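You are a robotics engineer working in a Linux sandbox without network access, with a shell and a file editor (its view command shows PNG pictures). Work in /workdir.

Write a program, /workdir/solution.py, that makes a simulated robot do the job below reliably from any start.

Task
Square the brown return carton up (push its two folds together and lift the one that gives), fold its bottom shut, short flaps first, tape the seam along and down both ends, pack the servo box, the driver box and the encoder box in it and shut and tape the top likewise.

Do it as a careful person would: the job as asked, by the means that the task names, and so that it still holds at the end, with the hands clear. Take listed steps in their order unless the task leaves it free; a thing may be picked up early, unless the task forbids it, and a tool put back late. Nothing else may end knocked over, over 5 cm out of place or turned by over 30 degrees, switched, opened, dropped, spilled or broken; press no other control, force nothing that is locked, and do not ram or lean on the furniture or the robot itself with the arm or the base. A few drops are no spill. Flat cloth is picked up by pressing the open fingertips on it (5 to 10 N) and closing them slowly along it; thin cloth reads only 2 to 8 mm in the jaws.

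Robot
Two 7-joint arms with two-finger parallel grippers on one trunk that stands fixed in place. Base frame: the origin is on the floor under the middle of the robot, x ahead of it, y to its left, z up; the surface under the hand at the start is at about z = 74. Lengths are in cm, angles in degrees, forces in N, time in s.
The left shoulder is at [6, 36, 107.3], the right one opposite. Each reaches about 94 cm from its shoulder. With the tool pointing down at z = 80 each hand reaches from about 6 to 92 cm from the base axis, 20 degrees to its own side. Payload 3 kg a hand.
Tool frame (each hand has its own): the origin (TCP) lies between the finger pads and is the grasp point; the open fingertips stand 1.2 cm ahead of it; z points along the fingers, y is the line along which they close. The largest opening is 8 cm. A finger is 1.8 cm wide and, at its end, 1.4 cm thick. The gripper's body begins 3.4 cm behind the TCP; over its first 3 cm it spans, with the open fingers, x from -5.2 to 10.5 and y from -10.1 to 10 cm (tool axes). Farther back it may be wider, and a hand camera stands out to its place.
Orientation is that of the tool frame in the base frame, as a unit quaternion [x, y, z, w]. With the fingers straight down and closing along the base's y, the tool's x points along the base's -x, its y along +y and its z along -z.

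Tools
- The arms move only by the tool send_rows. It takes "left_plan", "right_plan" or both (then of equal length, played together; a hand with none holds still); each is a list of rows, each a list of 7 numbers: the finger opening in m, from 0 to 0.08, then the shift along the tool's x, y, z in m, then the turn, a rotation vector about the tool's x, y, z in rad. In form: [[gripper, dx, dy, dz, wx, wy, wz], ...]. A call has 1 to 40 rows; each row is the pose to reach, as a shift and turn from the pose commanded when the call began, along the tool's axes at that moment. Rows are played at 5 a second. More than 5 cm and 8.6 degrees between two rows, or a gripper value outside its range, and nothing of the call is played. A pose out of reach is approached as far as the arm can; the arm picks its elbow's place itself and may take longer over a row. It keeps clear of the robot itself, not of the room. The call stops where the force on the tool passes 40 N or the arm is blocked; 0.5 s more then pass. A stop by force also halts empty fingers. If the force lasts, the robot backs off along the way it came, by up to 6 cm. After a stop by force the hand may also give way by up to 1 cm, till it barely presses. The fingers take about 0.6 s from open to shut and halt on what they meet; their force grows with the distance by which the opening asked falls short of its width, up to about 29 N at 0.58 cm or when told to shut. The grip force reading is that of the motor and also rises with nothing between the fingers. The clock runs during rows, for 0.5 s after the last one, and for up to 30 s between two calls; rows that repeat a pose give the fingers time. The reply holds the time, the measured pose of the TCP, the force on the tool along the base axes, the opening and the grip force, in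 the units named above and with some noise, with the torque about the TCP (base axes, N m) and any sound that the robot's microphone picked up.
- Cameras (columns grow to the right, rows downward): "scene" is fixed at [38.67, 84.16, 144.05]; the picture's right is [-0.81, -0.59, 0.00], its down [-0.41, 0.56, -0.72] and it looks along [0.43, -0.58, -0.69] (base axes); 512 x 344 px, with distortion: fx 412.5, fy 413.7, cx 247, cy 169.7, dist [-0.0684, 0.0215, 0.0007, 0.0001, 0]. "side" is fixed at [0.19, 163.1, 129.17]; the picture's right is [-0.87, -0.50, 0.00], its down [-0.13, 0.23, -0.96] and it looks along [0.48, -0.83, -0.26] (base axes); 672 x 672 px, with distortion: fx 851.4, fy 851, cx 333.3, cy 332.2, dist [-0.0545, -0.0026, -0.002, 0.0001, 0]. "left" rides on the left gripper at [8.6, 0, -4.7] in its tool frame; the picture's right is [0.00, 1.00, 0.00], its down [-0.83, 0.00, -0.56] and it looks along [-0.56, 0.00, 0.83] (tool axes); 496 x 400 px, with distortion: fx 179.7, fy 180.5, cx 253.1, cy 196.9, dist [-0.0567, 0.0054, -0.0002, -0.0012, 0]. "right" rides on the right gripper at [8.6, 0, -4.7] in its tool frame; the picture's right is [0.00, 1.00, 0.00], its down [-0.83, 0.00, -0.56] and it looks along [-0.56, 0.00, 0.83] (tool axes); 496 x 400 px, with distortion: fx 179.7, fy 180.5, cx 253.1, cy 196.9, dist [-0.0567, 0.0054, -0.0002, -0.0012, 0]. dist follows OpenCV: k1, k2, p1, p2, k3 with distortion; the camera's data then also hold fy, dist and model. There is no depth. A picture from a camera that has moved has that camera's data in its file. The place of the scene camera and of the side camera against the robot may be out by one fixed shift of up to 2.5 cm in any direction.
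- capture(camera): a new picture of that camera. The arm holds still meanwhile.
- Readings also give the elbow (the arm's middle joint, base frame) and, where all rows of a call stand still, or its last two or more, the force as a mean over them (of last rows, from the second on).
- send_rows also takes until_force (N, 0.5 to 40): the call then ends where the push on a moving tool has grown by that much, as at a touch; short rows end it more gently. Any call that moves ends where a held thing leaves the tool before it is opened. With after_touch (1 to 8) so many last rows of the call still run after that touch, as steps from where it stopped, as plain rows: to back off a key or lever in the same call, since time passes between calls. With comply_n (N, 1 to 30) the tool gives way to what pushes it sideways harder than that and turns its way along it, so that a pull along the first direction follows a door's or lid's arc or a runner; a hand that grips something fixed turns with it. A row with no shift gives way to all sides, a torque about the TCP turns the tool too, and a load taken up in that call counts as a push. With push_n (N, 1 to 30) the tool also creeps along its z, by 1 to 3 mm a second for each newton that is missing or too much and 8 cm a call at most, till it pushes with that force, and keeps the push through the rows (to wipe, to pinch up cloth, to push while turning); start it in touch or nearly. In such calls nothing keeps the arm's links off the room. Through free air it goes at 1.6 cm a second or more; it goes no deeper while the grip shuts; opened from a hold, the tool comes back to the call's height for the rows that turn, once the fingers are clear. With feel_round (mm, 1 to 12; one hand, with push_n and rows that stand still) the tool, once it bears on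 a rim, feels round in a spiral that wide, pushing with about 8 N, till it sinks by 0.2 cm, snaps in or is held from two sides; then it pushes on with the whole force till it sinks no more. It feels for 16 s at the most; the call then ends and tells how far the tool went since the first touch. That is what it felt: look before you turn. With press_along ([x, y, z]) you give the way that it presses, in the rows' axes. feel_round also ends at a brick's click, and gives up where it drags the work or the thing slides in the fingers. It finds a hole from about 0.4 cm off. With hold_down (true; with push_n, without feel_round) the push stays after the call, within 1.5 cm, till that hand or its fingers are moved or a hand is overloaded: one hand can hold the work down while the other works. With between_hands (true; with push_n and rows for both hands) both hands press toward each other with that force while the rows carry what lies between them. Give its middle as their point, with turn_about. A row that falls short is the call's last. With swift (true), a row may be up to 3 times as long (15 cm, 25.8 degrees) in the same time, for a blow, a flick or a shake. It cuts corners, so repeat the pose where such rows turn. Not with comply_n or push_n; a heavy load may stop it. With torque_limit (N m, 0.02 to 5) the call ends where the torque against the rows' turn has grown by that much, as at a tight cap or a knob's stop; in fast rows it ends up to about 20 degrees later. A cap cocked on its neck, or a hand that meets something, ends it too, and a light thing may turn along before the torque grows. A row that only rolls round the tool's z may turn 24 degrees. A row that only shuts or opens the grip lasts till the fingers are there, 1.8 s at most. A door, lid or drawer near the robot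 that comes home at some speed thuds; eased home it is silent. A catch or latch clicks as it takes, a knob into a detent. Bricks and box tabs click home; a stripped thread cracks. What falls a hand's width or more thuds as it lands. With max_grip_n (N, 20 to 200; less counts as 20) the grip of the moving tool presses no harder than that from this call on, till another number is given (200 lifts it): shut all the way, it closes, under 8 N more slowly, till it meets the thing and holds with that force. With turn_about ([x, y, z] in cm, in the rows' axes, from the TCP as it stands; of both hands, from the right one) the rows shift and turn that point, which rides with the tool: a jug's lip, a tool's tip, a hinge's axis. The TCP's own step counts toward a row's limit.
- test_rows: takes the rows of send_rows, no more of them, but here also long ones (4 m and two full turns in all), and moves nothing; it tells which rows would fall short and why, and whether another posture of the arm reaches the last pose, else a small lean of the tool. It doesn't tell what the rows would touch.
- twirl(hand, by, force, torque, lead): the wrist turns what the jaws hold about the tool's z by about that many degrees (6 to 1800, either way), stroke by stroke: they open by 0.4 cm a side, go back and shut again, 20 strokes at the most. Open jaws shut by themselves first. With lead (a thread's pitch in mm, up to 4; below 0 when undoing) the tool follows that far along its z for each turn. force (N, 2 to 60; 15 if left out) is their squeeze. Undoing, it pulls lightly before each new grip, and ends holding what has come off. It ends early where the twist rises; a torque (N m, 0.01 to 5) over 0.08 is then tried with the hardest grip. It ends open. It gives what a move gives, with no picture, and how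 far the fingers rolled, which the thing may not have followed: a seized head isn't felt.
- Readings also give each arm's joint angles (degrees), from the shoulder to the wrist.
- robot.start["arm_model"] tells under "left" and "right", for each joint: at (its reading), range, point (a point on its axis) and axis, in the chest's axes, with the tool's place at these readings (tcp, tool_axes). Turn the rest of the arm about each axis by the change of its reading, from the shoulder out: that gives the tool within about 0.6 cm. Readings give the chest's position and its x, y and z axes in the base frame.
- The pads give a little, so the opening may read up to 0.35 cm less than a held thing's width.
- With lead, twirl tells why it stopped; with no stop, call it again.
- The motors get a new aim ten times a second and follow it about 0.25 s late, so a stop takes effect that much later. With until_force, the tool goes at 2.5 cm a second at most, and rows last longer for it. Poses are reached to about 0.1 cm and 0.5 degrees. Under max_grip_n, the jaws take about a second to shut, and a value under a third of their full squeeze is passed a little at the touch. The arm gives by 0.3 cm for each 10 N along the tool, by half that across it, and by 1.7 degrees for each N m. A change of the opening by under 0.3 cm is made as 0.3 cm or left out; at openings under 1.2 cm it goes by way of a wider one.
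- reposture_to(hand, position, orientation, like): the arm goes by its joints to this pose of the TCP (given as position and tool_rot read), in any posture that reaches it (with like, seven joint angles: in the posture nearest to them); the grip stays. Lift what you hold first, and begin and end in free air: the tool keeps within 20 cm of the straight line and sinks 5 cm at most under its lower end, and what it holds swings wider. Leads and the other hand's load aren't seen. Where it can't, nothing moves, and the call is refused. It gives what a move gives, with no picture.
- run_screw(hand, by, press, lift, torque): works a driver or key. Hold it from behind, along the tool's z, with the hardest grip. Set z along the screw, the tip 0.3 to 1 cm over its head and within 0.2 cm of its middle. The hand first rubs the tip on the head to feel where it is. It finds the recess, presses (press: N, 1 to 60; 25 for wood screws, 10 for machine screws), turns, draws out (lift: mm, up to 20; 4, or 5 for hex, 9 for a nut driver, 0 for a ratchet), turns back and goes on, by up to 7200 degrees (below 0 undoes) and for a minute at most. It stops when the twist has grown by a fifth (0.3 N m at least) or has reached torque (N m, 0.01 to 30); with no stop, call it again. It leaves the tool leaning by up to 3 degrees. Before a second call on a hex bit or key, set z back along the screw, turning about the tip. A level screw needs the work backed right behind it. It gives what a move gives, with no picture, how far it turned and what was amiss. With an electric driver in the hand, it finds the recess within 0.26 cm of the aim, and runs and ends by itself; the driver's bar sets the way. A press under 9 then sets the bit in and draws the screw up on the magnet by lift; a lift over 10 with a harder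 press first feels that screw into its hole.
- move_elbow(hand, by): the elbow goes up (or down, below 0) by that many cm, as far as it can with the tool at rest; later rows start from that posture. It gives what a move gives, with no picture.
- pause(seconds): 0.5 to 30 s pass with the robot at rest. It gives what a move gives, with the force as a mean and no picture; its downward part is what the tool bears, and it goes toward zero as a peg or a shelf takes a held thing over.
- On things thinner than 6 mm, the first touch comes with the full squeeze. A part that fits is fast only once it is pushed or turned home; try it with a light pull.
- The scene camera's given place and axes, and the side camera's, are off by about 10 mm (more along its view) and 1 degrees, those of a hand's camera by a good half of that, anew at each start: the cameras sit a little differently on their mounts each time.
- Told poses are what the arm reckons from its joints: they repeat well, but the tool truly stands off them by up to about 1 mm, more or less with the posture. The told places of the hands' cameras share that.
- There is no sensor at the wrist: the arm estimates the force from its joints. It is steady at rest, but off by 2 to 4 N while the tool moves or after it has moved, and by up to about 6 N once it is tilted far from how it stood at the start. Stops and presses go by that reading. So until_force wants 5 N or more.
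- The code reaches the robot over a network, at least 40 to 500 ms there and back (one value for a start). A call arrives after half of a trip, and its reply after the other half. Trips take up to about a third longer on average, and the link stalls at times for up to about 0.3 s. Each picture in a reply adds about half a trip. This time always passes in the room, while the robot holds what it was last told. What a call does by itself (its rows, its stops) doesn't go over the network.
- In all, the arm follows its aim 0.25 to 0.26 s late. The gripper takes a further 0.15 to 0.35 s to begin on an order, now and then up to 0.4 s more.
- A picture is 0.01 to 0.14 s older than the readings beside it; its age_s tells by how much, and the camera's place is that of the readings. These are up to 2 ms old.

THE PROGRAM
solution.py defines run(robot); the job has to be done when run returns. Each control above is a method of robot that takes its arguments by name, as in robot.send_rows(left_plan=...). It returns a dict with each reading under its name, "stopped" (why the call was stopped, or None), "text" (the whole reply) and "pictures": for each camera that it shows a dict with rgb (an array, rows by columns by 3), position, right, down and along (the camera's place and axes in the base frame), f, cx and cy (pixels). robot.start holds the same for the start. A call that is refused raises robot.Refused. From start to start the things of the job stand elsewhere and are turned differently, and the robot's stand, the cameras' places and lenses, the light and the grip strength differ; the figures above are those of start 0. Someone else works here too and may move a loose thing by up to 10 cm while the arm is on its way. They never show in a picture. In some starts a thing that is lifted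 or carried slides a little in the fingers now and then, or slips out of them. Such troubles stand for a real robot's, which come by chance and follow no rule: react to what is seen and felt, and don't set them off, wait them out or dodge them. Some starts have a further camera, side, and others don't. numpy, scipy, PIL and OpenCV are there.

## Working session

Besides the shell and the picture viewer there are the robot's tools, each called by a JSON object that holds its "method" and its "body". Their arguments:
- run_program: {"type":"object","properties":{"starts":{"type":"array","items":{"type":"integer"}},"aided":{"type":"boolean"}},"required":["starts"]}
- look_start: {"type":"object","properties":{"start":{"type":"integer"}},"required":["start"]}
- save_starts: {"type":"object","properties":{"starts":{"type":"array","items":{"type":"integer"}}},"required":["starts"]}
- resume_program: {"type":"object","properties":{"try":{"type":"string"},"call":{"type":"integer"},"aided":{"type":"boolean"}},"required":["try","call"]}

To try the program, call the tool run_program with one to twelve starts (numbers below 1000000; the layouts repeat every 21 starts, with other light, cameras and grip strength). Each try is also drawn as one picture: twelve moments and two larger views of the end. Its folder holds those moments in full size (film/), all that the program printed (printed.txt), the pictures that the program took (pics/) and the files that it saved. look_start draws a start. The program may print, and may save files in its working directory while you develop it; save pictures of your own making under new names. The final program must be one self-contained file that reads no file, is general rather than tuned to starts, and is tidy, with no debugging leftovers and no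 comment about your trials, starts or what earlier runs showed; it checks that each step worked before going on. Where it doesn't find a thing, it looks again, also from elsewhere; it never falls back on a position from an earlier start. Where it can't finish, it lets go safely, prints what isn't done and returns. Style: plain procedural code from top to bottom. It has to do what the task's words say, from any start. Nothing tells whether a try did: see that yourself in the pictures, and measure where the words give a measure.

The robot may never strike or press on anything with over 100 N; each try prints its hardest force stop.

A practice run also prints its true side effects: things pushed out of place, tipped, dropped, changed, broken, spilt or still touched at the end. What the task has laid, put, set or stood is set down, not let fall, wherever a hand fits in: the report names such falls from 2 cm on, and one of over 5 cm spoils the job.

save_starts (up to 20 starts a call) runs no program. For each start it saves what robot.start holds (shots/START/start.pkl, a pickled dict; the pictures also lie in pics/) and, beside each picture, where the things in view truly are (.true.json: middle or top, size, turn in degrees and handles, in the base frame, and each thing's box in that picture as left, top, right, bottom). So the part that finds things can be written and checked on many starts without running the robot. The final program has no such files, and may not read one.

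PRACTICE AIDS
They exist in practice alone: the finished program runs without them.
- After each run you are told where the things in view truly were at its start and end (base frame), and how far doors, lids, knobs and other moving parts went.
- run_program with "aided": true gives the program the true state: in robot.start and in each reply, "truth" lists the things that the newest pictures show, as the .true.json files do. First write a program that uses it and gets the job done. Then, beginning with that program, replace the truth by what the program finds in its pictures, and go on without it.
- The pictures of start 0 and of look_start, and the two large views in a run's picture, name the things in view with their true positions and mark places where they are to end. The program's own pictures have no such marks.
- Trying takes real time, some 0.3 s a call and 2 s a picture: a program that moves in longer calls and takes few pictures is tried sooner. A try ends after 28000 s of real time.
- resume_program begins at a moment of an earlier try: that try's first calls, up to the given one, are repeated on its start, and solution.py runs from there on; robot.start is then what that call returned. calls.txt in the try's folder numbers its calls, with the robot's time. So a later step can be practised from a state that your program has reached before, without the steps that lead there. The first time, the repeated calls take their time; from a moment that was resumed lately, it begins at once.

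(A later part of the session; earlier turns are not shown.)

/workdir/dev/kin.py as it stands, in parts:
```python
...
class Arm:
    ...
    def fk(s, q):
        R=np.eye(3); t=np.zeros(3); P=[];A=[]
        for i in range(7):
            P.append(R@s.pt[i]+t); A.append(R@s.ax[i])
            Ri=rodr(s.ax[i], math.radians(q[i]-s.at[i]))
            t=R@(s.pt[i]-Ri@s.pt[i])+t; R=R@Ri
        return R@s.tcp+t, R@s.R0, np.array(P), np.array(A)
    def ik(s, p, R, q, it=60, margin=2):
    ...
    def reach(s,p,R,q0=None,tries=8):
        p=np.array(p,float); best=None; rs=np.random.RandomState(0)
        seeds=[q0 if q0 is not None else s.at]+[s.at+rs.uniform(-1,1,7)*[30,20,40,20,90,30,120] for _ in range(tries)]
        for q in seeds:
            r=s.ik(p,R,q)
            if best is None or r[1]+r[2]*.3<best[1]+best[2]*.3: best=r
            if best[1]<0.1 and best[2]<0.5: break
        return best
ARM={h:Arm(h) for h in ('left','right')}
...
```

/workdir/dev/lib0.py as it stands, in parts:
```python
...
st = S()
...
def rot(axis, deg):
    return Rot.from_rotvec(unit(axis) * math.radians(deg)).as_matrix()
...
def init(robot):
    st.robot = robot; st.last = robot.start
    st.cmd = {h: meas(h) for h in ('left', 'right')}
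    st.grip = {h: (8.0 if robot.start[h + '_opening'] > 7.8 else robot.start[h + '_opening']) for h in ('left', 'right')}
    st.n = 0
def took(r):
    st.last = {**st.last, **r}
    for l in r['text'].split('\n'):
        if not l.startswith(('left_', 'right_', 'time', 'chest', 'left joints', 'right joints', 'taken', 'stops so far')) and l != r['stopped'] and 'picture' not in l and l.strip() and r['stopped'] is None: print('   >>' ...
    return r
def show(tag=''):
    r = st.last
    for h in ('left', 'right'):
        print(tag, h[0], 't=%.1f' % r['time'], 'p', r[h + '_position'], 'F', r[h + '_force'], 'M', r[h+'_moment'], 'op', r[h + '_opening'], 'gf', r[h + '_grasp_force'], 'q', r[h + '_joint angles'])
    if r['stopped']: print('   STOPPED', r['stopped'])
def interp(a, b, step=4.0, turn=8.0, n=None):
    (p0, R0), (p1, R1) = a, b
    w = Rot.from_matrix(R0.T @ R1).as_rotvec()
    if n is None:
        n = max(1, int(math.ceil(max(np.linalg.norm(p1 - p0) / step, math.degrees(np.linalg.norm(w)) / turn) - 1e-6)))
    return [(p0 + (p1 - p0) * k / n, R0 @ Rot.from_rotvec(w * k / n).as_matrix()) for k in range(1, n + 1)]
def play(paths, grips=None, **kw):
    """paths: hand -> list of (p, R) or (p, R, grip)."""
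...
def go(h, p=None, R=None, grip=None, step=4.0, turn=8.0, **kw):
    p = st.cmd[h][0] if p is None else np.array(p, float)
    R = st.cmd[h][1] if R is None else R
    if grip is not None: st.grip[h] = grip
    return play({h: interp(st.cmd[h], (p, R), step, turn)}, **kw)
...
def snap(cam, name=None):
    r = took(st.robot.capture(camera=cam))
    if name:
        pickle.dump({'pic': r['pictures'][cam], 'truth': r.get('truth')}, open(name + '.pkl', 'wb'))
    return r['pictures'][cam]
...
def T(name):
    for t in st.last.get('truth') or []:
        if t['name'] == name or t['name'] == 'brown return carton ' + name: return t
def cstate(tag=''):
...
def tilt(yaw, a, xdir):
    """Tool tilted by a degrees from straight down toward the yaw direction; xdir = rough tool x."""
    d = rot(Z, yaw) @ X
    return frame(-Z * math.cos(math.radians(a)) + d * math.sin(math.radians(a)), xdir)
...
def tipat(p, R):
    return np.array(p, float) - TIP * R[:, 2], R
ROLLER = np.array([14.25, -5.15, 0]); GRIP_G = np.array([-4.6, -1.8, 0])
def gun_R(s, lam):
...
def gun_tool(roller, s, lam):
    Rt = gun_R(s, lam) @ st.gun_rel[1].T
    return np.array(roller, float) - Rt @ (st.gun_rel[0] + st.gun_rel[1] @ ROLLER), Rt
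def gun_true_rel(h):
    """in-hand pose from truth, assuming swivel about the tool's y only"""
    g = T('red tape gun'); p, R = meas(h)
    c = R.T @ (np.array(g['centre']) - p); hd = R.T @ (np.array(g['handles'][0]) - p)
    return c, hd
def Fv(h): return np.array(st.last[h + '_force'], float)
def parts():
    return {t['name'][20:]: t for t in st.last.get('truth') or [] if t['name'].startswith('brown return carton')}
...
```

View /workdir/runs/025_start6/film.png

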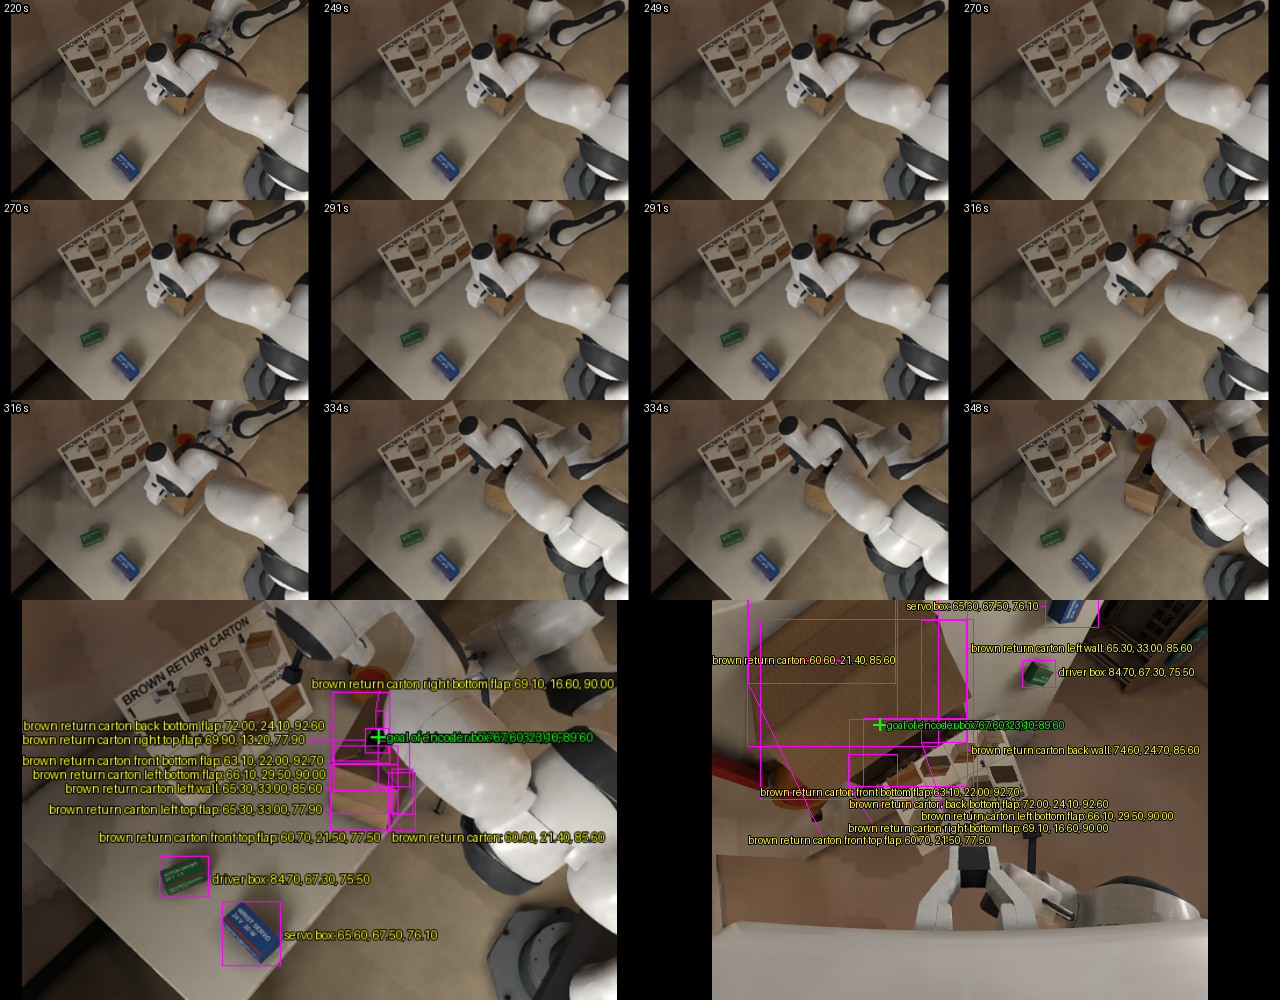

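```bash
cd /workdir; ls runs/025_start6/pics; cat runs/024_start6/printed.txt | cut -c1-200; cat runs/025_start6/calls.txt | tail -25 | cut -c1-200
```

```text
120_side.json
120_side.png
134_side.json
134_side.png
138_left.json
138_left.png
139_side.json
139_side.png
phi 143 C[61.1, 24.5, 85.6] y-92 t90 lbf=134 lw=88 rbf=133 rw=88 | FL [0.4, -4.7, 3.2] FR [-0.3, 3.2, 5.7]
hold C[61.1, 24.5, 85.6] y-92 t90 lbf=134 lw=88 rbf=134 rw=88 | FL [0.5, -4.6, 2.8] FR [-0.5, 2.7, 5.7]
hold C[61.1, 24.5, 85.6] y-92 t90 lbf=134 lw=88 rbf=134 rw=88 | FL [0.2, -4.5, 2.9] FR [-0.5, 2.9, 5.8]
hold C[61.1, 24.5, 85.6] y-92 t90 lbf=134 lw=88 rbf=134 rw=88 | FL [0.2, -4.4, 2.8] FR [-0.4, 2.8, 5.7]
phi 70 C[61.1, 24.6, 85.6] y-92 t90 lbf=81 lw=88 rbf=81 rw=88 | FL [-0.1, -2.0, -0.8] FR [-3.0, 1.9, 2.3]
free C[61.1, 24.6, 85.6] y-92 t90 lbf=81 lw=88 rbf=81 rw=88 | FL [0.0, -1.9, -0.9] FR [-3.2, 1.8, 2.4]
phi 143 C[61.1, 24.5, 85.6] y-92 t90 lbf=136 lw=88 rbf=134 rw=88 | FL [1.3, -4.8, 1.7] FR [-0.8, 3.0, 3.3]
phi 70 C[61.1, 24.6, 85.6] y-92 t90 lbf=81 lw=87 rbf=84 rw=87 | FL [0.5, -2.2, -0.7] FR [-2.5, -0.6, -0.8]
phi 143 C[61.2, 24.5, 85.6] y-91 t90 lbf=136 lw=87 rbf=135 rw=87 | FL [-1.7, -5.1, 1.0] FR [-1.2, 3.4, 1.4]
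phi 70 C[61.2, 24.5, 85.6] y-91 t90 lbf=82 lw=87 rbf=81 rw=87 | FL [-0.3, -1.9, -0.3] FR [-2.5, 0.3, 0.2]
phi 143 C[61.1, 24.5, 85.6] y-91 t90 lbf=137 lw=87 rbf=135 rw=87 | FL [1.1, -5.1, 0.3] FR [0.7, 4.3, 3.1]
phi 70 C[61.1, 24.5, 85.6] y-91 t90 lbf=82 lw=88 rbf=81 rw=88 | FL [0.4, -1.2, 0.1] FR [-2.9, -1.6, 1.4]
phi 160 C[61.1, 24.4, 85.6] y-91 t90 lbf=153 lw=88 rbf=151 rw=88 | FL [0.4, -5.1, 0.6] FR [-1.6, 3.5, 1.8]
phi 70 C[61.1, 24.5, 85.6] y-91 t90 lbf=87 lw=88 rbf=86 rw=88 | FL [0.2, -0.3, -0.8] FR [-2.1, -0.1, -0.1]
phi 175 C[61.0, 24.4, 85.6] y-91 t90 lbf=168 lw=88 rbf=165 rw=88 | FL [0.6, -5.9, 0.0] FR [-2.8, 5.7, 1.0]
phi 70 C[61.1, 24.4, 85.6] y-90 t90 lbf=96 lw=88 rbf=94 rw=88 | FL [0.7, -1.1, -1.1] FR [-0.8, -1.5, 1.4]
78 228.4 s send_rows
79 249.3 s pause
80 270.3 s pause
81 291.2 s pause
82 295.1 s send_rows
83 316.0 s pause
84 316.4 s capture
85 318.5 s send_rows
86 322.0 s send_rows
87 323.7 s send_rows
88 325.6 s send_rows
89 327.2 s send_rows
90 328.7 s send_rows
91 330.2 s send_rows
92 331.8 s send_rows
93 333.7 s send_rows
94 335.6 s send_rows
95 337.5 s send_rows
96 339.1 s send_rows
97 339.5 s capture
98 342.4 s send_rows
99 344.9 s send_rows
100 346.8 s send_rows
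101 347.2 s capture
102 347.9 s capture
```

```bash
cd /workdir
cat > /tmp/k1.py <<'E'
exec(open('/workdir/dev/kin.py').read())
sw=18.5
Rg = rot(Y, sw) @ np.column_stack([-X, Y, -Z])
c = -Rg@np.array([-4.3,-1.8,0])
st.gun_rel=(c,Rg)
import sys
for cx,cy,sa in [(70,0,180),(70,10,180),(70,20,180),(70,20,195),(70,20,165),(70,24,90),(70,24,120),(70,10,150),(70,20,210)]:
  for top in (90.6,84.3):
    s=rot(Z,sa)@X; C=np.array([cx,cy,top])
    P=[(C-s*14+Z*6,-30),(C-s*11.5-4*Z,-30),(C-s*11.5,-20),(C-s*10+1.1*Z,0),(C+1.1*Z,30),(C+s*10+1.1*Z,60),(C+s*11.5,70),(C+s*11.5-4*Z,70),(C+s*11.5-4*Z,35)]
    poses=[gun_tool(p,s,l) for p,l in P]
    A=ARM['right']
    q=A.reach([77,-3,77],tilt(0,14,-X))[0]
    p0,R0=A.fk(q)[:2]; out=[]
    for p,R in [(p0+[-5,0,25],R0)]+poses:
        e_=0;mn=999
        for pp,RR in interp((p0,R0),(p,R),3,6):
            q,e,a=A.ik(pp,RR,q,it=14); e_=max(e_,e+a*.3); mn=min(mn,np.minimum(q-A.rng[:,0],A.rng[:,1]-q).min())
        p0,R0=p,R; out.append('%.1f/%.0f/%.0f'%(e_,mn,q[5]))
    print(cx,cy,sa,top,' '.join(out[1:]))
E
python3 /tmp/k1.py
```

```text
70 0 180 90.6 124.4/2/77 80.3/2/73 81.9/2/67 82.5/2/58 81.7/2/55 75.2/2/84 74.4/2/98 78.8/2/115 81.5/2/122
70 0 180 84.3 97.3/2/84 64.8/2/84 49.9/2/87 52.4/2/120 50.5/2/137 52.1/2/143 55.2/2/144 57.6/2/145 55.9/2/142
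70 10 180 90.6 125.8/2/60 99.1/2/58 100.1/2/54 101.4/2/49 101.9/2/48 95.7/2/75 85.7/2/78 89.4/2/86 91.8/2/106
70 10 180 84.3 94.3/2/77 67.8/2/78 61.2/2/78 53.0/2/78 58.3/2/129 59.2/2/135 62.5/2/137 64.6/2/138 62.8/2/133
70 20 180 90.6 99.3/2/80 78.1/2/74 73.3/2/72 63.8/2/75 76.4/2/117 65.0/2/126 68.1/2/128 69.4/2/130 67.7/2/123
70 20 180 84.3 130.8/2/49 120.2/2/51 123.2/2/51 125.0/2/44 121.7/2/75 111.9/2/67 102.6/2/65 104.2/2/66 104.4/2/74
70 20 195 90.6 132.7/2/56 121.7/2/56 121.2/2/54 120.9/2/54 121.2/2/57 100.2/2/91 89.2/2/91 90.0/2/93 94.9/2/94
70 20 195 84.3 133.5/2/55 122.6/2/55 122.3/2/53 124.0/2/56 122.2/2/56 102.9/2/91 91.8/2/94 94.4/2/100 97.6/2/94
70 20 165 90.6 118.1/2/-30 29.2/3/-30 28.6/3/-30 33.7/2/-31 28.3/2/-11 2.8/2/33 6.1/2/41 6.9/2/44 7.4/2/18
70 20 165 84.3 112.2/2/-31 38.8/2/-31 42.9/2/-31 44.2/2/-31 30.5/2/-5 6.4/2/35 8.1/2/47 7.4/2/50 14.3/2/30
70 24 90 90.6 0.0/35/22 0.0/28/31 0.0/33/28 0.0/52/36 12.4/24/59 136.8/2/177 104.4/2/-31 67.2/2/-31 67.8/2/-31
70 24 90 84.3 0.0/27/26 0.0/23/35 0.0/28/30 0.0/46/36 15.3/20/61 137.1/2/177 91.8/2/-31 62.6/2/-31 62.0/2/-31
70 24 120 90.6 0.0/29/4 0.0/28/9 0.0/28/2 0.0/24/-9 7.1/3/-30 17.4/2/-31 20.4/2/-31 20.5/2/-31 19.4/2/-30
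70 24 120 84.3 0.0/39/6 0.0/21/14 0.0/19/9 0.0/17/1 5.5/2/-31 18.0/2/-30 20.6/2/-31 21.0/2/-31 22.6/2/-31
70 10 150 90.6 30.0/2/55 24.5/2/48 0.0/9/44 0.0/24/30 0.0/21/15 1.8/2/26 3.5/2/21 6.2/2/20 4.3/2/30
70 10 150 84.3 27.0/2/51 23.6/2/47 0.0/12/41 0.0/30/28 0.0/13/21 6.0/2/26 8.0/2/19 11.4/2/18 9.0/2/34
70 20 210 90.6 114.2/2/83 111.4/2/88 98.5/2/73 78.1/2/74 133.8/2/68 90.7/2/76 69.3/2/79 67.8/2/79 78.2/2/71
70 20 210 84.3 136.7/2/63 124.7/2/61 123.4/2/60 120.7/2/59 113.6/2/66 92.1/2/76 70.2/2/79 69.1/2/80 79.6/2/70
```

```bash
cd /workdir; cat > /tmp/k1.py <<'E'
exec(open('/workdir/dev/kin.py').read())
sw=18.5
Rg = rot(Y, sw) @ np.column_stack([-X, Y, -Z])
c = -Rg@np.array([-4.3,-1.8,0])
st.gun_rel=(c,Rg)
A=ARM['right']; print(A.rng.T)
rs=np.random.RandomState(1)
def trial(cx,cy,sa,top):
    s=rot(Z,sa)@X; C=np.array([cx,cy,top])
    P=[(C-s*14+Z*6,-20),(C-s*11.5-4*Z,-20),(C-s*11.5,-20),(C-s*10+1.1*Z,0),(C+1.1*Z,30),(C+s*10+1.1*Z,60),(C+s*11.5,70),(C+s*11.5-4*Z,70),(C+s*11.5-4*Z,35)]
    poses=[gun_tool(p,s,l) for p,l in P]
    best=None
    for k in range(14):
        q0=rs.uniform([-40,-10,-100,40,-150,-20,-200],[90,90,100,130,150,150,110])
        q,e,a=A.ik(*poses[0],q0)
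        if e+a*.3>0.3: continue
        qs=[q]; p0,R0=poses[0]; e_=0; mn=999; zel=999
        for p,R in poses[1:]:
            for pp,RR in interp((p0,R0),(p,R),4,8):
                q,e,a=A.ik(pp,RR,q,it=12); e_=max(e_,e+a*.3); mn=min(mn,np.minimum(q-A.rng[:,0],A.rng[:,1]-q).min())
            p0,R0=p,R; qs.append(q); zel=min(zel,A.fk(q)[2][3][2])
        sc=-e_*30+mn-(max(0,105-zel))
        if best is None or sc>best[0]: best=(sc,e_,mn,zel,qs[0].round(0),qs[5].round(0),qs[7].round(0))
    print(cx,cy,sa,top,None if best is None else ('e %.1f m %.0f zel %.0f'%best[1:4],)+best[4:],flush=True)
from multiprocessing import Pool
L=[(a,b,c,t) for a,b,c in [(70,0,180),(70,10,180),(70,20,180),(70,20,195),(70,20,165),(70,24,90),(70,24,120),(70,10,150),(70,0,160),(70,0,90),(70,-10,180)] for t in (90.6,84.3)]
with Pool(4) as p: p.starmap(trial,L)
E
nproc; time python3 /tmp/k1.py
```

```text
2
[[-164.  -99. -164.    6. -164.  -33. -209.]
 [ 164.   99.  164.  174.  164.  179.  119.]]
70 0 180 90.6 None
70 20 180 90.6 None
70 20 195 90.6 None
70 10 180 90.6 None
70 0 180 84.3 None
70 20 180 84.3 None
70 20 195 84.3 None
70 10 180 84.3 None
70 20 165 90.6 None
70 20 165 84.3 None
70 0 160 90.6 None
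70 24 90 90.6 ('e 39.9 m 2 zel 108', array([ 87.,  50., -67.,  84., 162., -11.,  88.]), array([ 71.,  69.,  -8.,  47.,  84., -30.,  73.]), array([ 73.,  73., -10.,  48.,  81., -31.,  68.]))
70 0 160 84.3 None
70 10 150 90.6 ('e 6.2 m 2 zel 103', array([ 17.,  64.,  -2.,  32.,  75.,  51., 117.]), array([125.,  79., -84., 107., 162.,  24.,  26.]), array([129.,  97., -86., 104., 162.,  20.,  37.]))
70 24 120 90.6 ('e 20.3 m 2 zel 104', array([ 20.,  42.,  20.,  66., 101.,  -3.,  87.]), array([ 74.,  75., -13.,  33.,  98., -31.,  50.]), array([ 78.,  82., -19.,  33.,  96., -31.,  50.]))
70 0 90 90.6 ('e 32.5 m 4 zel 97', array([ -27.,    4.,   37.,  116., -160.,   12.,    0.]), array([  52.,   68.,    5.,   38.,  -91.,   70., -138.]), array([  56.,   94.,   -4.,   30.,  -81.,   72., -155.]))
70 10 150 84.3 ('e 13.4 m 2 zel 103', array([ 17.,  64.,  -2.,  39.,  81.,  49., 108.]), array([107.,  43., -56., 110., 162.,  32., -36.]), array([126.,  95., -77., 103., 162.,  23.,   5.]))
70 -10 180 90.6 None
70 24 90 84.3 ('e 38.1 m 2 zel 103', array([-90., -60., 110.,  89., 155.,  -4., 105.]), array([-112.,  -79.,  162.,   32.,   95.,  -30.,   55.]), array([-108.,  -84.,  162.,   34.,   96.,  -31.,   51.]))
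70 0 90 84.3 ('e 28.0 m 2 zel 97', array([ -53.,   16.,   65.,  121., -159.,   24.,  -12.]), array([  52.,   75.,    5.,   33.,  -92.,   69., -135.]), array([  56.,   94.,   -4.,   30.,  -84.,   72., -149.]))
70 -10 180 84.3 None
70 24 120 84.3 ('e 21.0 m 2 zel 105', array([ 25.,  45.,   9.,  66., 127.,   4.,  66.]), array([ 77.,  74., -15.,  48.,  80., -31.,  75.]), array([ 80.,  81., -21.,  47.,  83., -30.,  70.]))
real	0m4.463s
user	0m7.854s
sys	0m0.116s
```

```bash
cd /workdir; ls -lt /tmp/*.py | head -20; cat dev/t.py; grep -l gun_tool /tmp/*.py | while read f; do echo "== $f"; cat $f; done | head -120
```

```text
-rw-r--r-- 1 agent agent 1476 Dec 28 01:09 /tmp/k1.py
exec(open('/workdir/dev/kin.py').read())
qL=np.array([-51.7, 44.5, 52.5, 108.2, -19.3, 46.3, 4.1]); qR=np.array([28.5, 50.1, 9.9, 76.4, 13.0, 42.5, 27.3])
M=np.array([68.3,24.1,90.3])
for cam in (-Y,Y):
    RL=tilt(-90,30,cam); sd=4.7*np.sign(-RL[:,1]@X)
    P=[(M+[0,10,20],DOWN)]+[on_flap(M+7*X,X,f,RL,4.5,sd) for f in (0,90)]
    Rh=tilt(-90,35,cam); P+=[(M+[0,7,1],Rh),(np.array([61,0,91]),rot(Z,90)@Rh),(np.array([61,0,85]),rot(Z,90)@Rh)]
    follow('left',P,qL)
RR=tilt(0,45,-X)
follow('right',[on_flap(M-7*X,-X,f,RR,4.5) for f in (0,90)],qR)
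Rt=tilt(0,18.5,-X); pt=np.array([-4.3,-1.8,0])
st.gun_rel=(Rt.T@(-pt),Rt.T)
for M in ([68,0],[68,10]):
 for sd in (150,165,180):
  for top in (90.7,):
    s=rot(Z,sd)@X; C=np.array([*M,top])
    P=[(np.array([75,-3,95]),Rt),gun_tool(C+8*Z,s,120),gun_tool(C+8*Z,s,40),gun_tool(C-11.5*s-5*Z,s,-15),gun_tool(C-11.5*s+1.1*Z,s,-10),gun_tool(C+1.1*Z,s,20),gun_tool(C+11.5*s+1.1*Z,s,65),gun_tool(C+11.5*s-5*Z,s,70),gun_tool(C+11.5*s-5*Z,s,38)]
    print('---',M,sd,top)
    follow('right',P,qR)
== /tmp/k1.py
exec(open('/workdir/dev/kin.py').read())
sw=18.5
Rg = rot(Y, sw) @ np.column_stack([-X, Y, -Z])
c = -Rg@np.array([-4.3,-1.8,0])
st.gun_rel=(c,Rg)
A=ARM['right']; print(A.rng.T)
rs=np.random.RandomState(1)
def trial(cx,cy,sa,top):
    s=rot(Z,sa)@X; C=np.array([cx,cy,top])
    P=[(C-s*14+Z*6,-20),(C-s*11.5-4*Z,-20),(C-s*11.5,-20),(C-s*10+1.1*Z,0),(C+1.1*Z,30),(C+s*10+1.1*Z,60),(C+s*11.5,70),(C+s*11.5-4*Z,70),(C+s*11.5-4*Z,35)]
    poses=[gun_tool(p,s,l) for p,l in P]
    best=None
    for k in range(14):
        q0=rs.uniform([-40,-10,-100,40,-150,-20,-200],[90,90,100,130,150,150,110])
        q,e,a=A.ik(*poses[0],q0)
        if e+a*.3>0.3: continue
        qs=[q]; p0,R0=poses[0]; e_=0; mn=999; zel=999
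        for p,R in poses[1:]:
            for pp,RR in interp((p0,R0),(p,R),4,8):
                q,e,a=A.ik(pp,RR,q,it=12); e_=max(e_,e+a*.3); mn=min(mn,np.minimum(q-A.rng[:,0],A.rng[:,1]-q).min())
            p0,R0=p,R; qs.append(q); zel=min(zel,A.fk(q)[2][3][2])
        sc=-e_*30+mn-(max(0,105-zel))
        if best is None or sc>best[0]: best=(sc,e_,mn,zel,qs[0].round(0),qs[5].round(0),qs[7].round(0))
    print(cx,cy,sa,top,None if best is None else ('e %.1f m %.0f zel %.0f'%best[1:4],)+best[4:],flush=True)
from multiprocessing import Pool
L=[(a,b,c,t) for a,b,c in [(70,0,180),(70,10,180),(70,20,180),(70,20,195),(70,20,165),(70,24,90),(70,24,120),(70,10,150),(70,0,160),(70,0,90),(70,-10,180)] for t in (90.6,84.3)]
with Pool(4) as p: p.starmap(trial,L)
```

```bash
cd /workdir; python3 dev/t.py | tail -62
```

```text
0 r [59. 24. 96.] err 0.0 margin 47 q [ 83.  52. -42.  83. -14.  30.  72.] elb [ 15.  -8. 122.] wr [ 43.  16. 108.]
1 r [65. 24. 92.] err 0.0 margin 38 q [ 74.  61. -39.  70. -10.  30.  68.] elb [ 19.  -8. 117.] wr [ 48.  16. 104.]
--- [68, 0] 150 90.7
0 r [75 -3 95] err 0.0 margin 51 q [ 35.  38. -10.  87.  -4.  39.  30.] elb [ 28. -22. 127.] wr [ 61.  -7. 112.]
1 r [53.  9. 92.] err 31.4 margin 2 q [-24.  97.  68. 128. -36. -31. -26.] elb [ 37. -42. 100.] wr [34. -4. 89.]
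2 r [ 60.   5. 115.] err 28.2 margin 2 q [-32.  42.  85. 128.  20. -31.  81.] elb [ 29. -41. 130.] wr [ 40.  -6. 115.]
3 r [ 85. -10. 103.] err 0.6 margin 2 q [-7. 46. 27. 77. 74. 39. 83.] elb [ 34. -35. 124.] wr [ 70. -23. 112.]
4 r [ 84.  -9. 109.] err 0.0 margin 37 q [ 1. 37. 17. 80. 80. 41. 82.] elb [ 31. -33. 128.] wr [ 68. -22. 119.]
5 r [ 65.   2. 110.] err 0.0 margin 40 q [ 18.  12.  15. 111. 124.  23.  23.] elb [ 19. -30. 136.] wr [ 50.  -9. 123.]
6 r [ 45.  13. 103.] err 14.4 margin 2 q [ 68.   7. -14. 134. 162.  43. -74.] elb [ 12. -26. 138.] wr [ 31.  -2. 113.]
7 r [44. 14. 95.] err 17.4 margin 2 q [ 55.  16.   1. 137. 162.  57. -78.] elb [ 15. -22. 136.] wr [ 29.  -2. 105.]
8 r [ 50.  10. 102.] err 15.3 margin 2 q [ 58.   9. -12. 126. 162.  31. -33.] elb [ 14. -26. 137.] wr [ 38.  -3. 116.]
--- [68, 0] 165 90.7
0 r [75 -3 95] err 0.0 margin 51 q [ 35.  38. -10.  87.  -4.  39.  30.] elb [ 28. -22. 127.] wr [ 61.  -7. 112.]
1 r [51.  5. 92.] err 10.4 margin 2 q [-36.  97.  64. 133. -48. -31. -12.] elb [ 35. -48. 100.] wr [ 36. -11.  87.]
2 r [ 59.   2. 115.] err 12.1 margin 2 q [-46.  55.  95. 131.  20. -19.  64.] elb [ 30. -49. 126.] wr [ 42. -12. 118.]
3 r [ 87.  -5. 103.] err 0.0 margin 19 q [ 5. 60. 14. 50. 67. 60. 93.] elb [ 37. -31. 116.] wr [ 75. -22. 111.]
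4 r [ 85.  -5. 109.] err 0.0 margin 27 q [ 9. 50.  6. 58. 74. 61. 90.] elb [ 35. -31. 121.] wr [ 73. -22. 117.]
5 r [ 65.   1. 110.] err 0.0 margin 37 q [ 16.  12.  11. 113. 103.  40.  35.] elb [ 19. -30. 137.] wr [ 51. -14. 121.]
6 r [ 42.   7. 103.] err 1.6 margin 2 q [ 37.  -3.  10. 145. 162.  45. -57.] elb [ 10. -31. 139.] wr [ 31.  -9. 114.]
7 r [41.  7. 95.] err 3.7 margin 2 q [ 37.   8.  11. 147. 162.  59. -68.] elb [ 15. -27. 137.] wr [ 30.  -9. 106.]
8 r [ 48.   5. 102.] err 2.0 margin 2 q [ 36.   2.   4. 136. 143.  39. -15.] elb [ 13. -30. 139.] wr [ 37.  -9. 115.]
--- [68, 0] 180 90.7
0 r [75 -3 95] err 0.0 margin 51 q [ 35.  38. -10.  87.  -4.  39.  30.] elb [ 28. -22. 127.] wr [ 61.  -7. 112.]
1 r [50.  0. 92.] err 1.3 margin 2 q [-43.  97.  58. 124. -89. -31.  35.] elb [ 33. -52.  99.] wr [ 42. -18.  82.]
2 r [ 59.   0. 115.] err 0.0 margin 2 q [-54.  61.  97. 130.  14.   3.  60.] elb [ 29. -53. 124.] wr [ 46. -18. 118.]
3 r [ 88.  -0. 103.] err 37.9 margin 8 q [ 11.  89.  41.  30.  30.  85. 111.] elb [ 36. -25. 102.] wr [ 72. -10.  93.]
4 r [ 86.  -0. 109.] err 34.9 margin 9 q [  6.  80.  57.  30.  14.  79. 108.] elb [ 37. -26. 108.] wr [ 74. -12. 108.]
5 r [ 65.   0. 110.] err 0.0 margin 21 q [ -0.  16.  23. 109.  86.  53.  39.] elb [ 22. -33. 136.] wr [ 55. -17. 121.]
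6 r [ 41.   0. 103.] err 0.0 margin 20 q [ 25. -10.  11. 154. 133.  57. -40.] elb [  8. -34. 140.] wr [ 32. -17. 113.]
7 r [40.  0. 95.] err 0.0 margin 19 q [ 28.   3.   7. 155. 138.  67. -57.] elb [ 14. -31. 138.] wr [ 32. -18. 106.]
8 r [ 48.   0. 102.] err 0.0 margin 21 q [ 28.  -1.   2. 142. 115.  53.  -3.] elb [ 13. -32. 139.] wr [ 39. -17. 114.]
--- [68, 10] 150 90.7
0 r [75 -3 95] err 0.0 margin 51 q [ 35.  38. -10.  87.  -4.  39.  30.] elb [ 28. -22. 127.] wr [ 61.  -7. 112.]
1 r [53. 19. 92.] err 45.6 margin 2 q [ 19.  59.  34. 128.  -8. -31.  32.] elb [ 33. -22. 118.] wr [27. -2. 84.]
2 r [ 60.  15. 115.] err 42.3 margin 2 q [ -6.  38.  67. 112.  25. -31.  85.] elb [ 29. -31. 130.] wr [ 40.   4. 115.]
3 r [ 85.   0. 103.] err 0.8 margin 2 q [ 7. 51. 21. 67. 77. 34. 87.] elb [ 35. -29. 121.] wr [ 69. -13. 112.]
4 r [ 84.   1. 109.] err 0.0 margin 32 q [14. 43. 12. 71. 81. 35. 87.] elb [ 32. -28. 125.] wr [ 67. -12. 118.]
5 r [ 65.  12. 110.] err 0.0 margin 34 q [ 32.  22.   9.  96. 130.  14.  21.] elb [ 22. -24. 133.] wr [ 50.   1. 123.]
6 r [ 45.  23. 103.] err 1.9 margin 2 q [131.  96. -88. 109. 162.  22.  43.] elb [ -9.  -7. 104.] wr [ 24.  15. 103.]
7 r [44. 24. 95.] err 6.4 margin 2 q [132.  97. -85. 106. 162.  18.  39.] elb [ -9.  -7. 103.] wr [ 22.  17. 100.]
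8 r [ 50.  20. 102.] err 4.7 margin 2 q [122.  65. -78. 111. 162.  31.  37.] elb [ -2.  -7. 119.] wr [ 31.  11. 109.]
--- [68, 10] 165 90.7
0 r [75 -3 95] err 0.0 margin 51 q [ 35.  38. -10.  87.  -4.  39.  30.] elb [ 28. -22. 127.] wr [ 61.  -7. 112.]
1 r [51. 15. 92.] err 13.5 margin 2 q [-17.  97.  70. 119. -42. -31. -12.] elb [ 38. -38. 101.] wr [36. -0. 89.]
2 r [ 59.  12. 115.] err 15.1 margin 2 q [-25.  52.  86. 118.  22. -23.  67.] elb [ 32. -39. 126.] wr [ 42.  -2. 117.]
3 r [ 87.   5. 103.] err 1.5 margin 15 q [ 13.  67.  17.  39.  61.  54. 101.] elb [ 37. -27. 112.] wr [ 74. -13. 110.]
4 r [ 85.   5. 109.] err 4.4 margin 13 q [ 15.  62.  12.  40.  65.  54. 100.] elb [ 36. -26. 115.] wr [ 73. -12. 116.]
5 r [ 65.  11. 110.] err 0.0 margin 30 q [ 23.  21.  15. 101. 105.  29.  36.] elb [ 22. -27. 134.] wr [ 51.  -4. 121.]
6 r [ 42.  17. 103.] err 5.7 margin 2 q [ 58.   9.  -3. 130. 162.  41. -63.] elb [ 13. -25. 137.] wr [ 31.   1. 114.]
7 r [41. 17. 95.] err 7.9 margin 2 q [ 48.  18.   8. 132. 162.  53. -72.] elb [ 17. -22. 135.] wr [ 31.   0. 106.]
8 r [ 48.  15. 102.] err 6.2 margin 2 q [ 47.  13.   2. 121. 153.  32. -20.] elb [ 16. -25. 136.] wr [ 38.   0. 116.]
--- [68, 10] 180 90.7
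0 r [75 -3 95] err 0.0 margin 51 q [ 35.  38. -10.  87.  -4.  39.  30.] elb [ 28. -22. 127.] wr [ 61.  -7. 112.]
1 r [50. 10. 92.] err 2.6 margin 2 q [-27.  97.  63. 118. -71. -31.  21.] elb [ 37. -44. 100.] wr [41. -8. 84.]
2 r [ 59.  10. 115.] err 1.8 margin 2 q [-35.  58.  91. 119.  20.  -3.  58.] elb [ 32. -45. 124.] wr [ 46.  -8. 119.]
3 r [ 88.  10. 103.] err 48.7 margin 4 q [ 20.  92.  50.  30.  20.  84. 115.] elb [ 33. -19. 101.] wr [65.  2. 92.]
4 r [ 86.  10. 109.] err 44.0 margin 7 q [ 14.  82.  58.  30.  11.  77. 111.] elb [ 35. -21. 108.] wr [ 69.  -2. 107.]
5 r [ 65.  10. 110.] err 3.4 margin 14 q [ 7. 24. 28. 99. 85. 42. 42.] elb [ 25. -30. 133.] wr [ 55.  -8. 120.]
6 r [ 41.  10. 103.] err 0.0 margin 19 q [ 31.   1.  16. 141. 145.  49. -45.] elb [ 12. -30. 139.] wr [ 32.  -8. 114.]
7 r [40. 10. 95.] err 0.0 margin 15 q [ 33.  11.  13. 143. 149.  59. -60.] elb [ 17. -27. 137.] wr [ 33.  -8. 106.]
8 r [ 48.  10. 102.] err 0.0 margin 18 q [ 33.   8.   9. 130. 125.  44.  -6.] elb [ 16. -28. 138.] wr [ 39.  -7. 115.]
```

```bash
cd /workdir; cat >> dev/lib0.py <<'E'
def cpose():
    """centre and the direction of the long axis (toward the left wall) from truth"""
    P = parts(); c = T('brown return carton'); t = T('brown return carton inside top')
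    return np.array(t['centre']), rot(Z, c['yaw'] + 180) @ X
def gun_from_truth(h='right'):
    c, hd = gun_true_rel(h); sw = math.degrees(math.atan2(c[2] - hd[2], hd[0] - c[0]))
    st.gun_rel = (c, rot(Y, sw) @ np.column_stack([-X, Y, -Z])); print('gun rel', c, hd, 'swivel %.1f' % sw)
def yaw_of(v): return math.degrees(math.atan2(v[1], v[0]))
E
cat > dev/e16.py <<'E'
def run(robot):
    init(robot); snap('side'); snap('scene'); snap('side')
    for t in st.last['truth']: print(t)
    M = np.array([67.6, 23.1, 90.6]); a = rot(Z, 103) @ X
    H = 'right'
    Rg = rot(Z, 3); P = np.array([82.2, -1.8, 76.9]) + Rg @ np.array([-4.3, -1.8, 0]); R = Rg @ tilt(0, 14, -X)
    go(H, [58, -2, 108]); st.grip[H] = 5
    go(H, P + 12 * Z, R); go(H, P, step=2); go(H, grip=0); go(H); go(H, P + 3 * Z, step=0.5); go(H, [70, -20, 100], step=2); show()
    def hold(M, a, dz): return tipat(M + 7 * a + dz * Z, tilt(yaw_of(-a), 30, a))
    go('left', *hold(M, a, 14), grip=8); go('left', *hold(M, a, 6)); cstate()
    for dz in (3, 2, 1, 0.6, 0.3, 0.1):
        go('left', *hold(M, a, dz), step=0.6); cstate('dz %.1f' % dz)
    snap('side')
    M2 = np.array([68, 8, 90.6])
    for k in range(4):
        play({'left': [hold(M + (M2 - M) * u, rot(Z, 55 * u) @ a, dz) for u in np.linspace(k / 4, (k + 1) / 4, 7)[1:]]}); cstate('drag')
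    snap('side'); snap('scene'); show()
E
cat dev/lib0.py dev/e16.py > solution.py
```

```text
(no output)
```

{"method": "resume_program", "body": {"try": "025_start6", "call": 102, "aided": true}}

```text
start 6: the program ran to its end; ended at 388 s after 25 calls; force stops 0; side effects: pk carton back bottom is still touched; pk carton front bottom is still touched; pk gun is still touched; picture: runs/026_start6/film.png
truly, at the start (base frame, cm): brown return carton middle [73.8, 34.0, 74.2], turned -99.0 degrees; servo box middle [65.6, 67.5, 76.1], turned 174.0 degrees; brown return carton inside top [69.9, 34.6, 81.3], turned -99.0 degrees; driver box middle [84.7, 67.3, 75.5], turned -116.0 degrees; encoder box middle [74.3, -18.6, 75.7], turned 60.0 degrees; brown return carton right bottom flap middle [63.5, 18.5, 74.4], turned to -0.0 degrees (shut 90.0, open 0.0); brown return carton back bottom flap middle [63.5, 21.5, 75.1], turned to 0.0 degrees (shut 90.0, open 0.0); brown return carton back wall middle [71.6, 20.2, 75.1], turned to 178.0 degrees (shut 90.0, open 0.0); brown return carton back top flap middle [79.6, 18.9, 75.1], turned to 0.0 degrees (shut 90.0, open 0.0); brown return carton front bottom flap middle [65.8, 35.3, 74.2], turned to 0.0 degrees (shut 90.0, open 0.0); red tape gun middle [82.2, -1.8, 76.9], turned 3.0 degrees; brown return carton left bottom flap middle [66.6, 38.2, 74.8], turned to 0.0 degrees (shut 90.0, open 0.0)
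truly, at the end (base frame, cm): brown return carton middle [65.0, 1.0, 85.6], turned -25.0 degrees; servo box middle [65.6, 67.5, 76.1], turned 174.0 degrees; brown return carton inside top [68.0, 7.5, 89.6], turned -25.0 degrees; driver box middle [84.7, 67.3, 75.5], turned -116.0 degrees; encoder box middle [74.3, -18.6, 75.7], turned 60.0 degrees; brown return carton left bottom flap middle [61.9, 10.4, 89.8], turned to 89.3 degrees (shut 90.0, open 0.0); red tape gun middle [74.2, -18.0, 99.9], turned 3.0 degrees; brown return carton left wall middle [58.7, 11.9, 85.6], turned to 91.2 degrees (shut 90.0, open 0.0); brown return carton back bottom flap middle [69.3, 10.9, 90.7], turned to 81.5 degrees (shut 90.0, open 0.0); brown return carton front bottom flap middle [66.5, 4.2, 90.6], turned to 82.1 degrees (shut 90.0, open 0.0); brown return carton back wall middle [70.8, 14.1, 85.6], turned to 88.8 degrees (shut 90.0, open 0.0); brown return carton right bottom flap middle [73.9, 4.7, 89.8], turned to 89.3 degrees (shut 90.0, open 0.0); brown return carton left top flap middle [58.7, 11.9, 77.9], turned to -0.0 degrees (shut 90.0, open 0.0); brown return carton front top flap middle [65.3, 1.6, 77.5], turned to 9.3 degrees (shut 90.0, open 0.0); brown return carton back top flap middle [70.9, 14.3, 77.5], turned to -1.6 degrees (shut 90.0, open 0.0); brown return carton right wall middle [77.1, 3.2, 85.6], turned to 91.2 degrees (shut 90.0, open 0.0)
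truly, parts that move: brown return carton right bottom flap turns from 90 (shut) to 0 (open) degrees: -0 at the start, -0 to 89.6 on the way, 89.3 at the end; brown return carton back bottom flap turns from 90 (shut) to 0 (open) degrees: 0 at the start, 0 to 89.1 on the way, 81.5 at the end; brown return carton back wall turns from 90 (shut) to 0 (open) degrees: 178 at the start, 87.7 to 178 on the way, 88.8 at the end; brown return carton back top flap turns from 90 (shut) to 0 (open) degrees: 0 at the start, -3 to 2.4 on the way, -1.6 at the end; brown return carton front bottom flap turns from 90 (shut) to 0 (open) degrees: 0 at the start, 0 to 83.8 on the way, 82.1 at the end; brown return carton left bottom flap turns from 90 (shut) to 0 (open) degrees: 0 at the start, 0 to 89.6 on the way, 89.3 at the end; brown return carton right wall turns from 90 (shut) to 0 (open) degrees: 87.7 at the start, 87.7 to 92.3 on the way, 91.2 at the end; brown return carton left wall turns from 90 (shut) to 0 (open) degrees: 87.7 at the start, 87.7 to 92.3 on the way, 91.2 at the end
4.5, 24.7, 74.8]], 'moves': 'turns', 'axis': [-0.23, 0.97, 0.0], 'pivot': [74.6, 24.7, 81.1], 'now': 0.9, 'shut_open': [90.0, 0.0]}
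{'name': 'brown return carton left top flap', 'centre': [65.3, 33.0, 77.9], 'handles': [[65.3, 33.0, 75.2]], 'moves': 'turns', 'axis': [-0.97, -0.23, 0.0], 'pivot': [65.3, 33.0, 81.5], 'now': -0.0, 'shut_open': [90.0, 0.0]}
{'name': 'brown return carton right top flap', 'centre': [69.9, 13.2, 77.9], 'handles': [[69.9, 13.2, 75.2]], 'moves': 'turns', 'axis': [0.97, 0.23, 0.0], 'pivot': [69.9, 13.2, 81.5], 'now': -0.0, 'shut_open': [90.0, 0.0]}
 l t=366.0 p [80.41, 24.64, 108.91] F [-0.1, -1.2, -0.1] M [-0.01, -0.14, 0.03] op 8.0 gf 0.0 q [-33.2, 58.1, 67.8, 61.0, -23.0, 79.1, -72.0]
 r t=366.0 p [70.04, -20.03, 99.94] F [-0.2, 1.1, -2.8] M [-0.02, 0.26, -0.11] op 2.21 gf 28.7 q [20.5, 17.3, -6.4, 110.6, -1.4, 38.6, 12.6]
 C[60.6, 21.4, 85.6] y-77 t90 bbf=47 fbf=45 lbf=86 lw=90 rbf=86 rw=90 | FL [0.0, -0.9, -0.2] FR [0.0, -1.3, -4.5]
dz 3.0 C[60.6, 21.4, 85.6] y-77 t90 bbf=48 fbf=50 lbf=87 lw=90 rbf=87 rw=90 | FL [0.0, -0.9, 1.2] FR [-0.5, -1.8, -5.0]
dz 2.0 C[60.6, 21.4, 85.6] y-77 t90 bbf=56 fbf=58 lbf=87 lw=90 rbf=87 rw=90 | FL [0.6, -0.3, 5.5] FR [-0.5, -1.7, -4.9]
dz 1.0 C[60.6, 21.4, 85.6] y-77 t90 bbf=67 fbf=70 lbf=88 lw=90 rbf=88 rw=90 | FL [1.0, -1.0, 9.7] FR [-0.4, -1.8, -4.9]
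dz 0.6 C[60.6, 21.4, 85.6] y-77 t90 bbf=72 fbf=74 lbf=89 lw=90 rbf=89 rw=90 | FL [0.9, -0.6, 11.5] FR [-0.5, -1.8, -5.0]
dz 0.3 C[60.6, 21.4, 85.6] y-77 t90 bbf=76 fbf=78 lbf=89 lw=90 rbf=89 rw=90 | FL [1.4, -0.5, 12.7] FR [-0.4, -1.8, -5.1]
dz 0.1 C[60.6, 21.4, 85.6] y-77 t90 bbf=80 fbf=82 lbf=89 lw=90 rbf=89 rw=90 | FL [1.3, -1.5, 13.5] FR [-0.4, -1.7, -5.0]
drag C[60.8, 16.3, 85.6] y-66 t90 bbf=81 btf=-3 fbf=83 ftf=3 lbf=89 lw=91 rbf=89 rw=91 | FL [-0.7, 2.3, 12.0] FR [0.2, -2.4, -5.7]
drag C[61.8, 10.8, 85.6] y-54 t90 bbf=82 btf=-3 fbf=84 ftf=3 lbf=89 lw=92 rbf=90 rw=92 | FL [0.8, 1.7, 11.1] FR [-0.1, -1.3, -5.6]
drag C[63.1, 5.6, 85.6] y-41 t90 bbf=82 btf=-2 fbf=83 ftf=6 lbf=89 lw=92 rbf=90 rw=92 | FL [-0.2, 2.4, 11.7] FR [-0.4, -1.2, -4.4]
drag C[65.0, 1.0, 85.6] y-25 t90 bbf=82 btf=-2 fbf=82 ftf=9 lbf=89 lw=91 rbf=89 rw=91 | FL [-0.7, 2.8, 9.7] FR [-0.1, -0.3, -3.9]
 l t=386.7 p [61.01, 10.98, 92.21] F [-0.7, 2.8, 9.7] M [-0.02, 0.24, 0.08] op 8.0 gf 0.0 q [23.3, 16.2, -1.6, 134.5, -18.8, -1.0, 18.9]
 r t=386.7 p [70.04, -19.96, 99.96] F [-0.1, -0.3, -3.9] M [0.07, 0.41, -0.12] op 2.21 gf 28.5 q [20.4, 17.3, -6.3, 110.6, -1.3, 38.6, 12.5]
```

```bash
cd /workdir; sed -i 's/ROLLER = np.array(\[14.25, -5.15, 0\])/ROLLER = np.array([13.6, -5.15, 0])/' dev/lib0.py
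cat > dev/e17.py <<'E'
def run(robot):
    init(robot); st.grip['right'] = 0; H = 'right'; snap('side'); gun_from_truth()
    C = np.array([68.0, 7.5, 90.6]); s = rot(Z, 155) @ X; w = np.cross(Z, s)
    go('left', st.cmd['left'][0] - 0.5 * Z, step=0.3); cstate('press')
    go(H, *gun_tool(C - 15 * s + 6 * Z - 6 * w * -1, s, 30)); show()
    go(H, *gun_tool(C - 14 * s + 3 * Z, s, -15)); show(); snap('side'); gun_from_truth()
    go(H, *gun_tool(C - 13 * s - 4.5 * Z, s, -20)); show(); snap('side'); snap('right')
    F0 = np.array(took(robot.pause(seconds=1))[H + '_force'])
    def df(tag):
        F = Fv(H) - F0; cstate('%s Fs %.1f Fw %.1f Fz %.1f op %.2f' % (tag, F @ s, F @ w, F[2], st.last['right_opening'])); return F
    for d in np.arange(12.2, 9.5, -0.3):
        go(H, *gun_tool(C - d * s - 4.5 * Z, s, -20))
        if -df('d %.1f' % d) @ s > 4: break
    snap('side'); snap('right')
    for z in (-3.5, -2.5, -1.5, -0.5):
        go(H, *gun_tool(C - d * s + z * Z, s, -20), step=0.5); df('z %.1f' % z)
    snap('side'); snap('right')
    r = 0.9
    for t in (30, 60, 90):
        go(H, *gun_tool(C - (d - r) * s - 0.2 * Z + r * (-s * math.cos(math.radians(t)) + Z * math.sin(math.radians(t))), s, -20 + t / 6), step=0.5); df('t %d' % t)
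    for x in (8, 6, 4):
        go(H, *gun_tool(C - x * s + 0.7 * Z, s, -5), step=0.5); df('x %.1f' % x)
    snap('side'); snap('right'); snap('scene'); snap('left'); show()
E
cat dev/lib0.py dev/e17.py > solution.py
```

```text
(no output)
```

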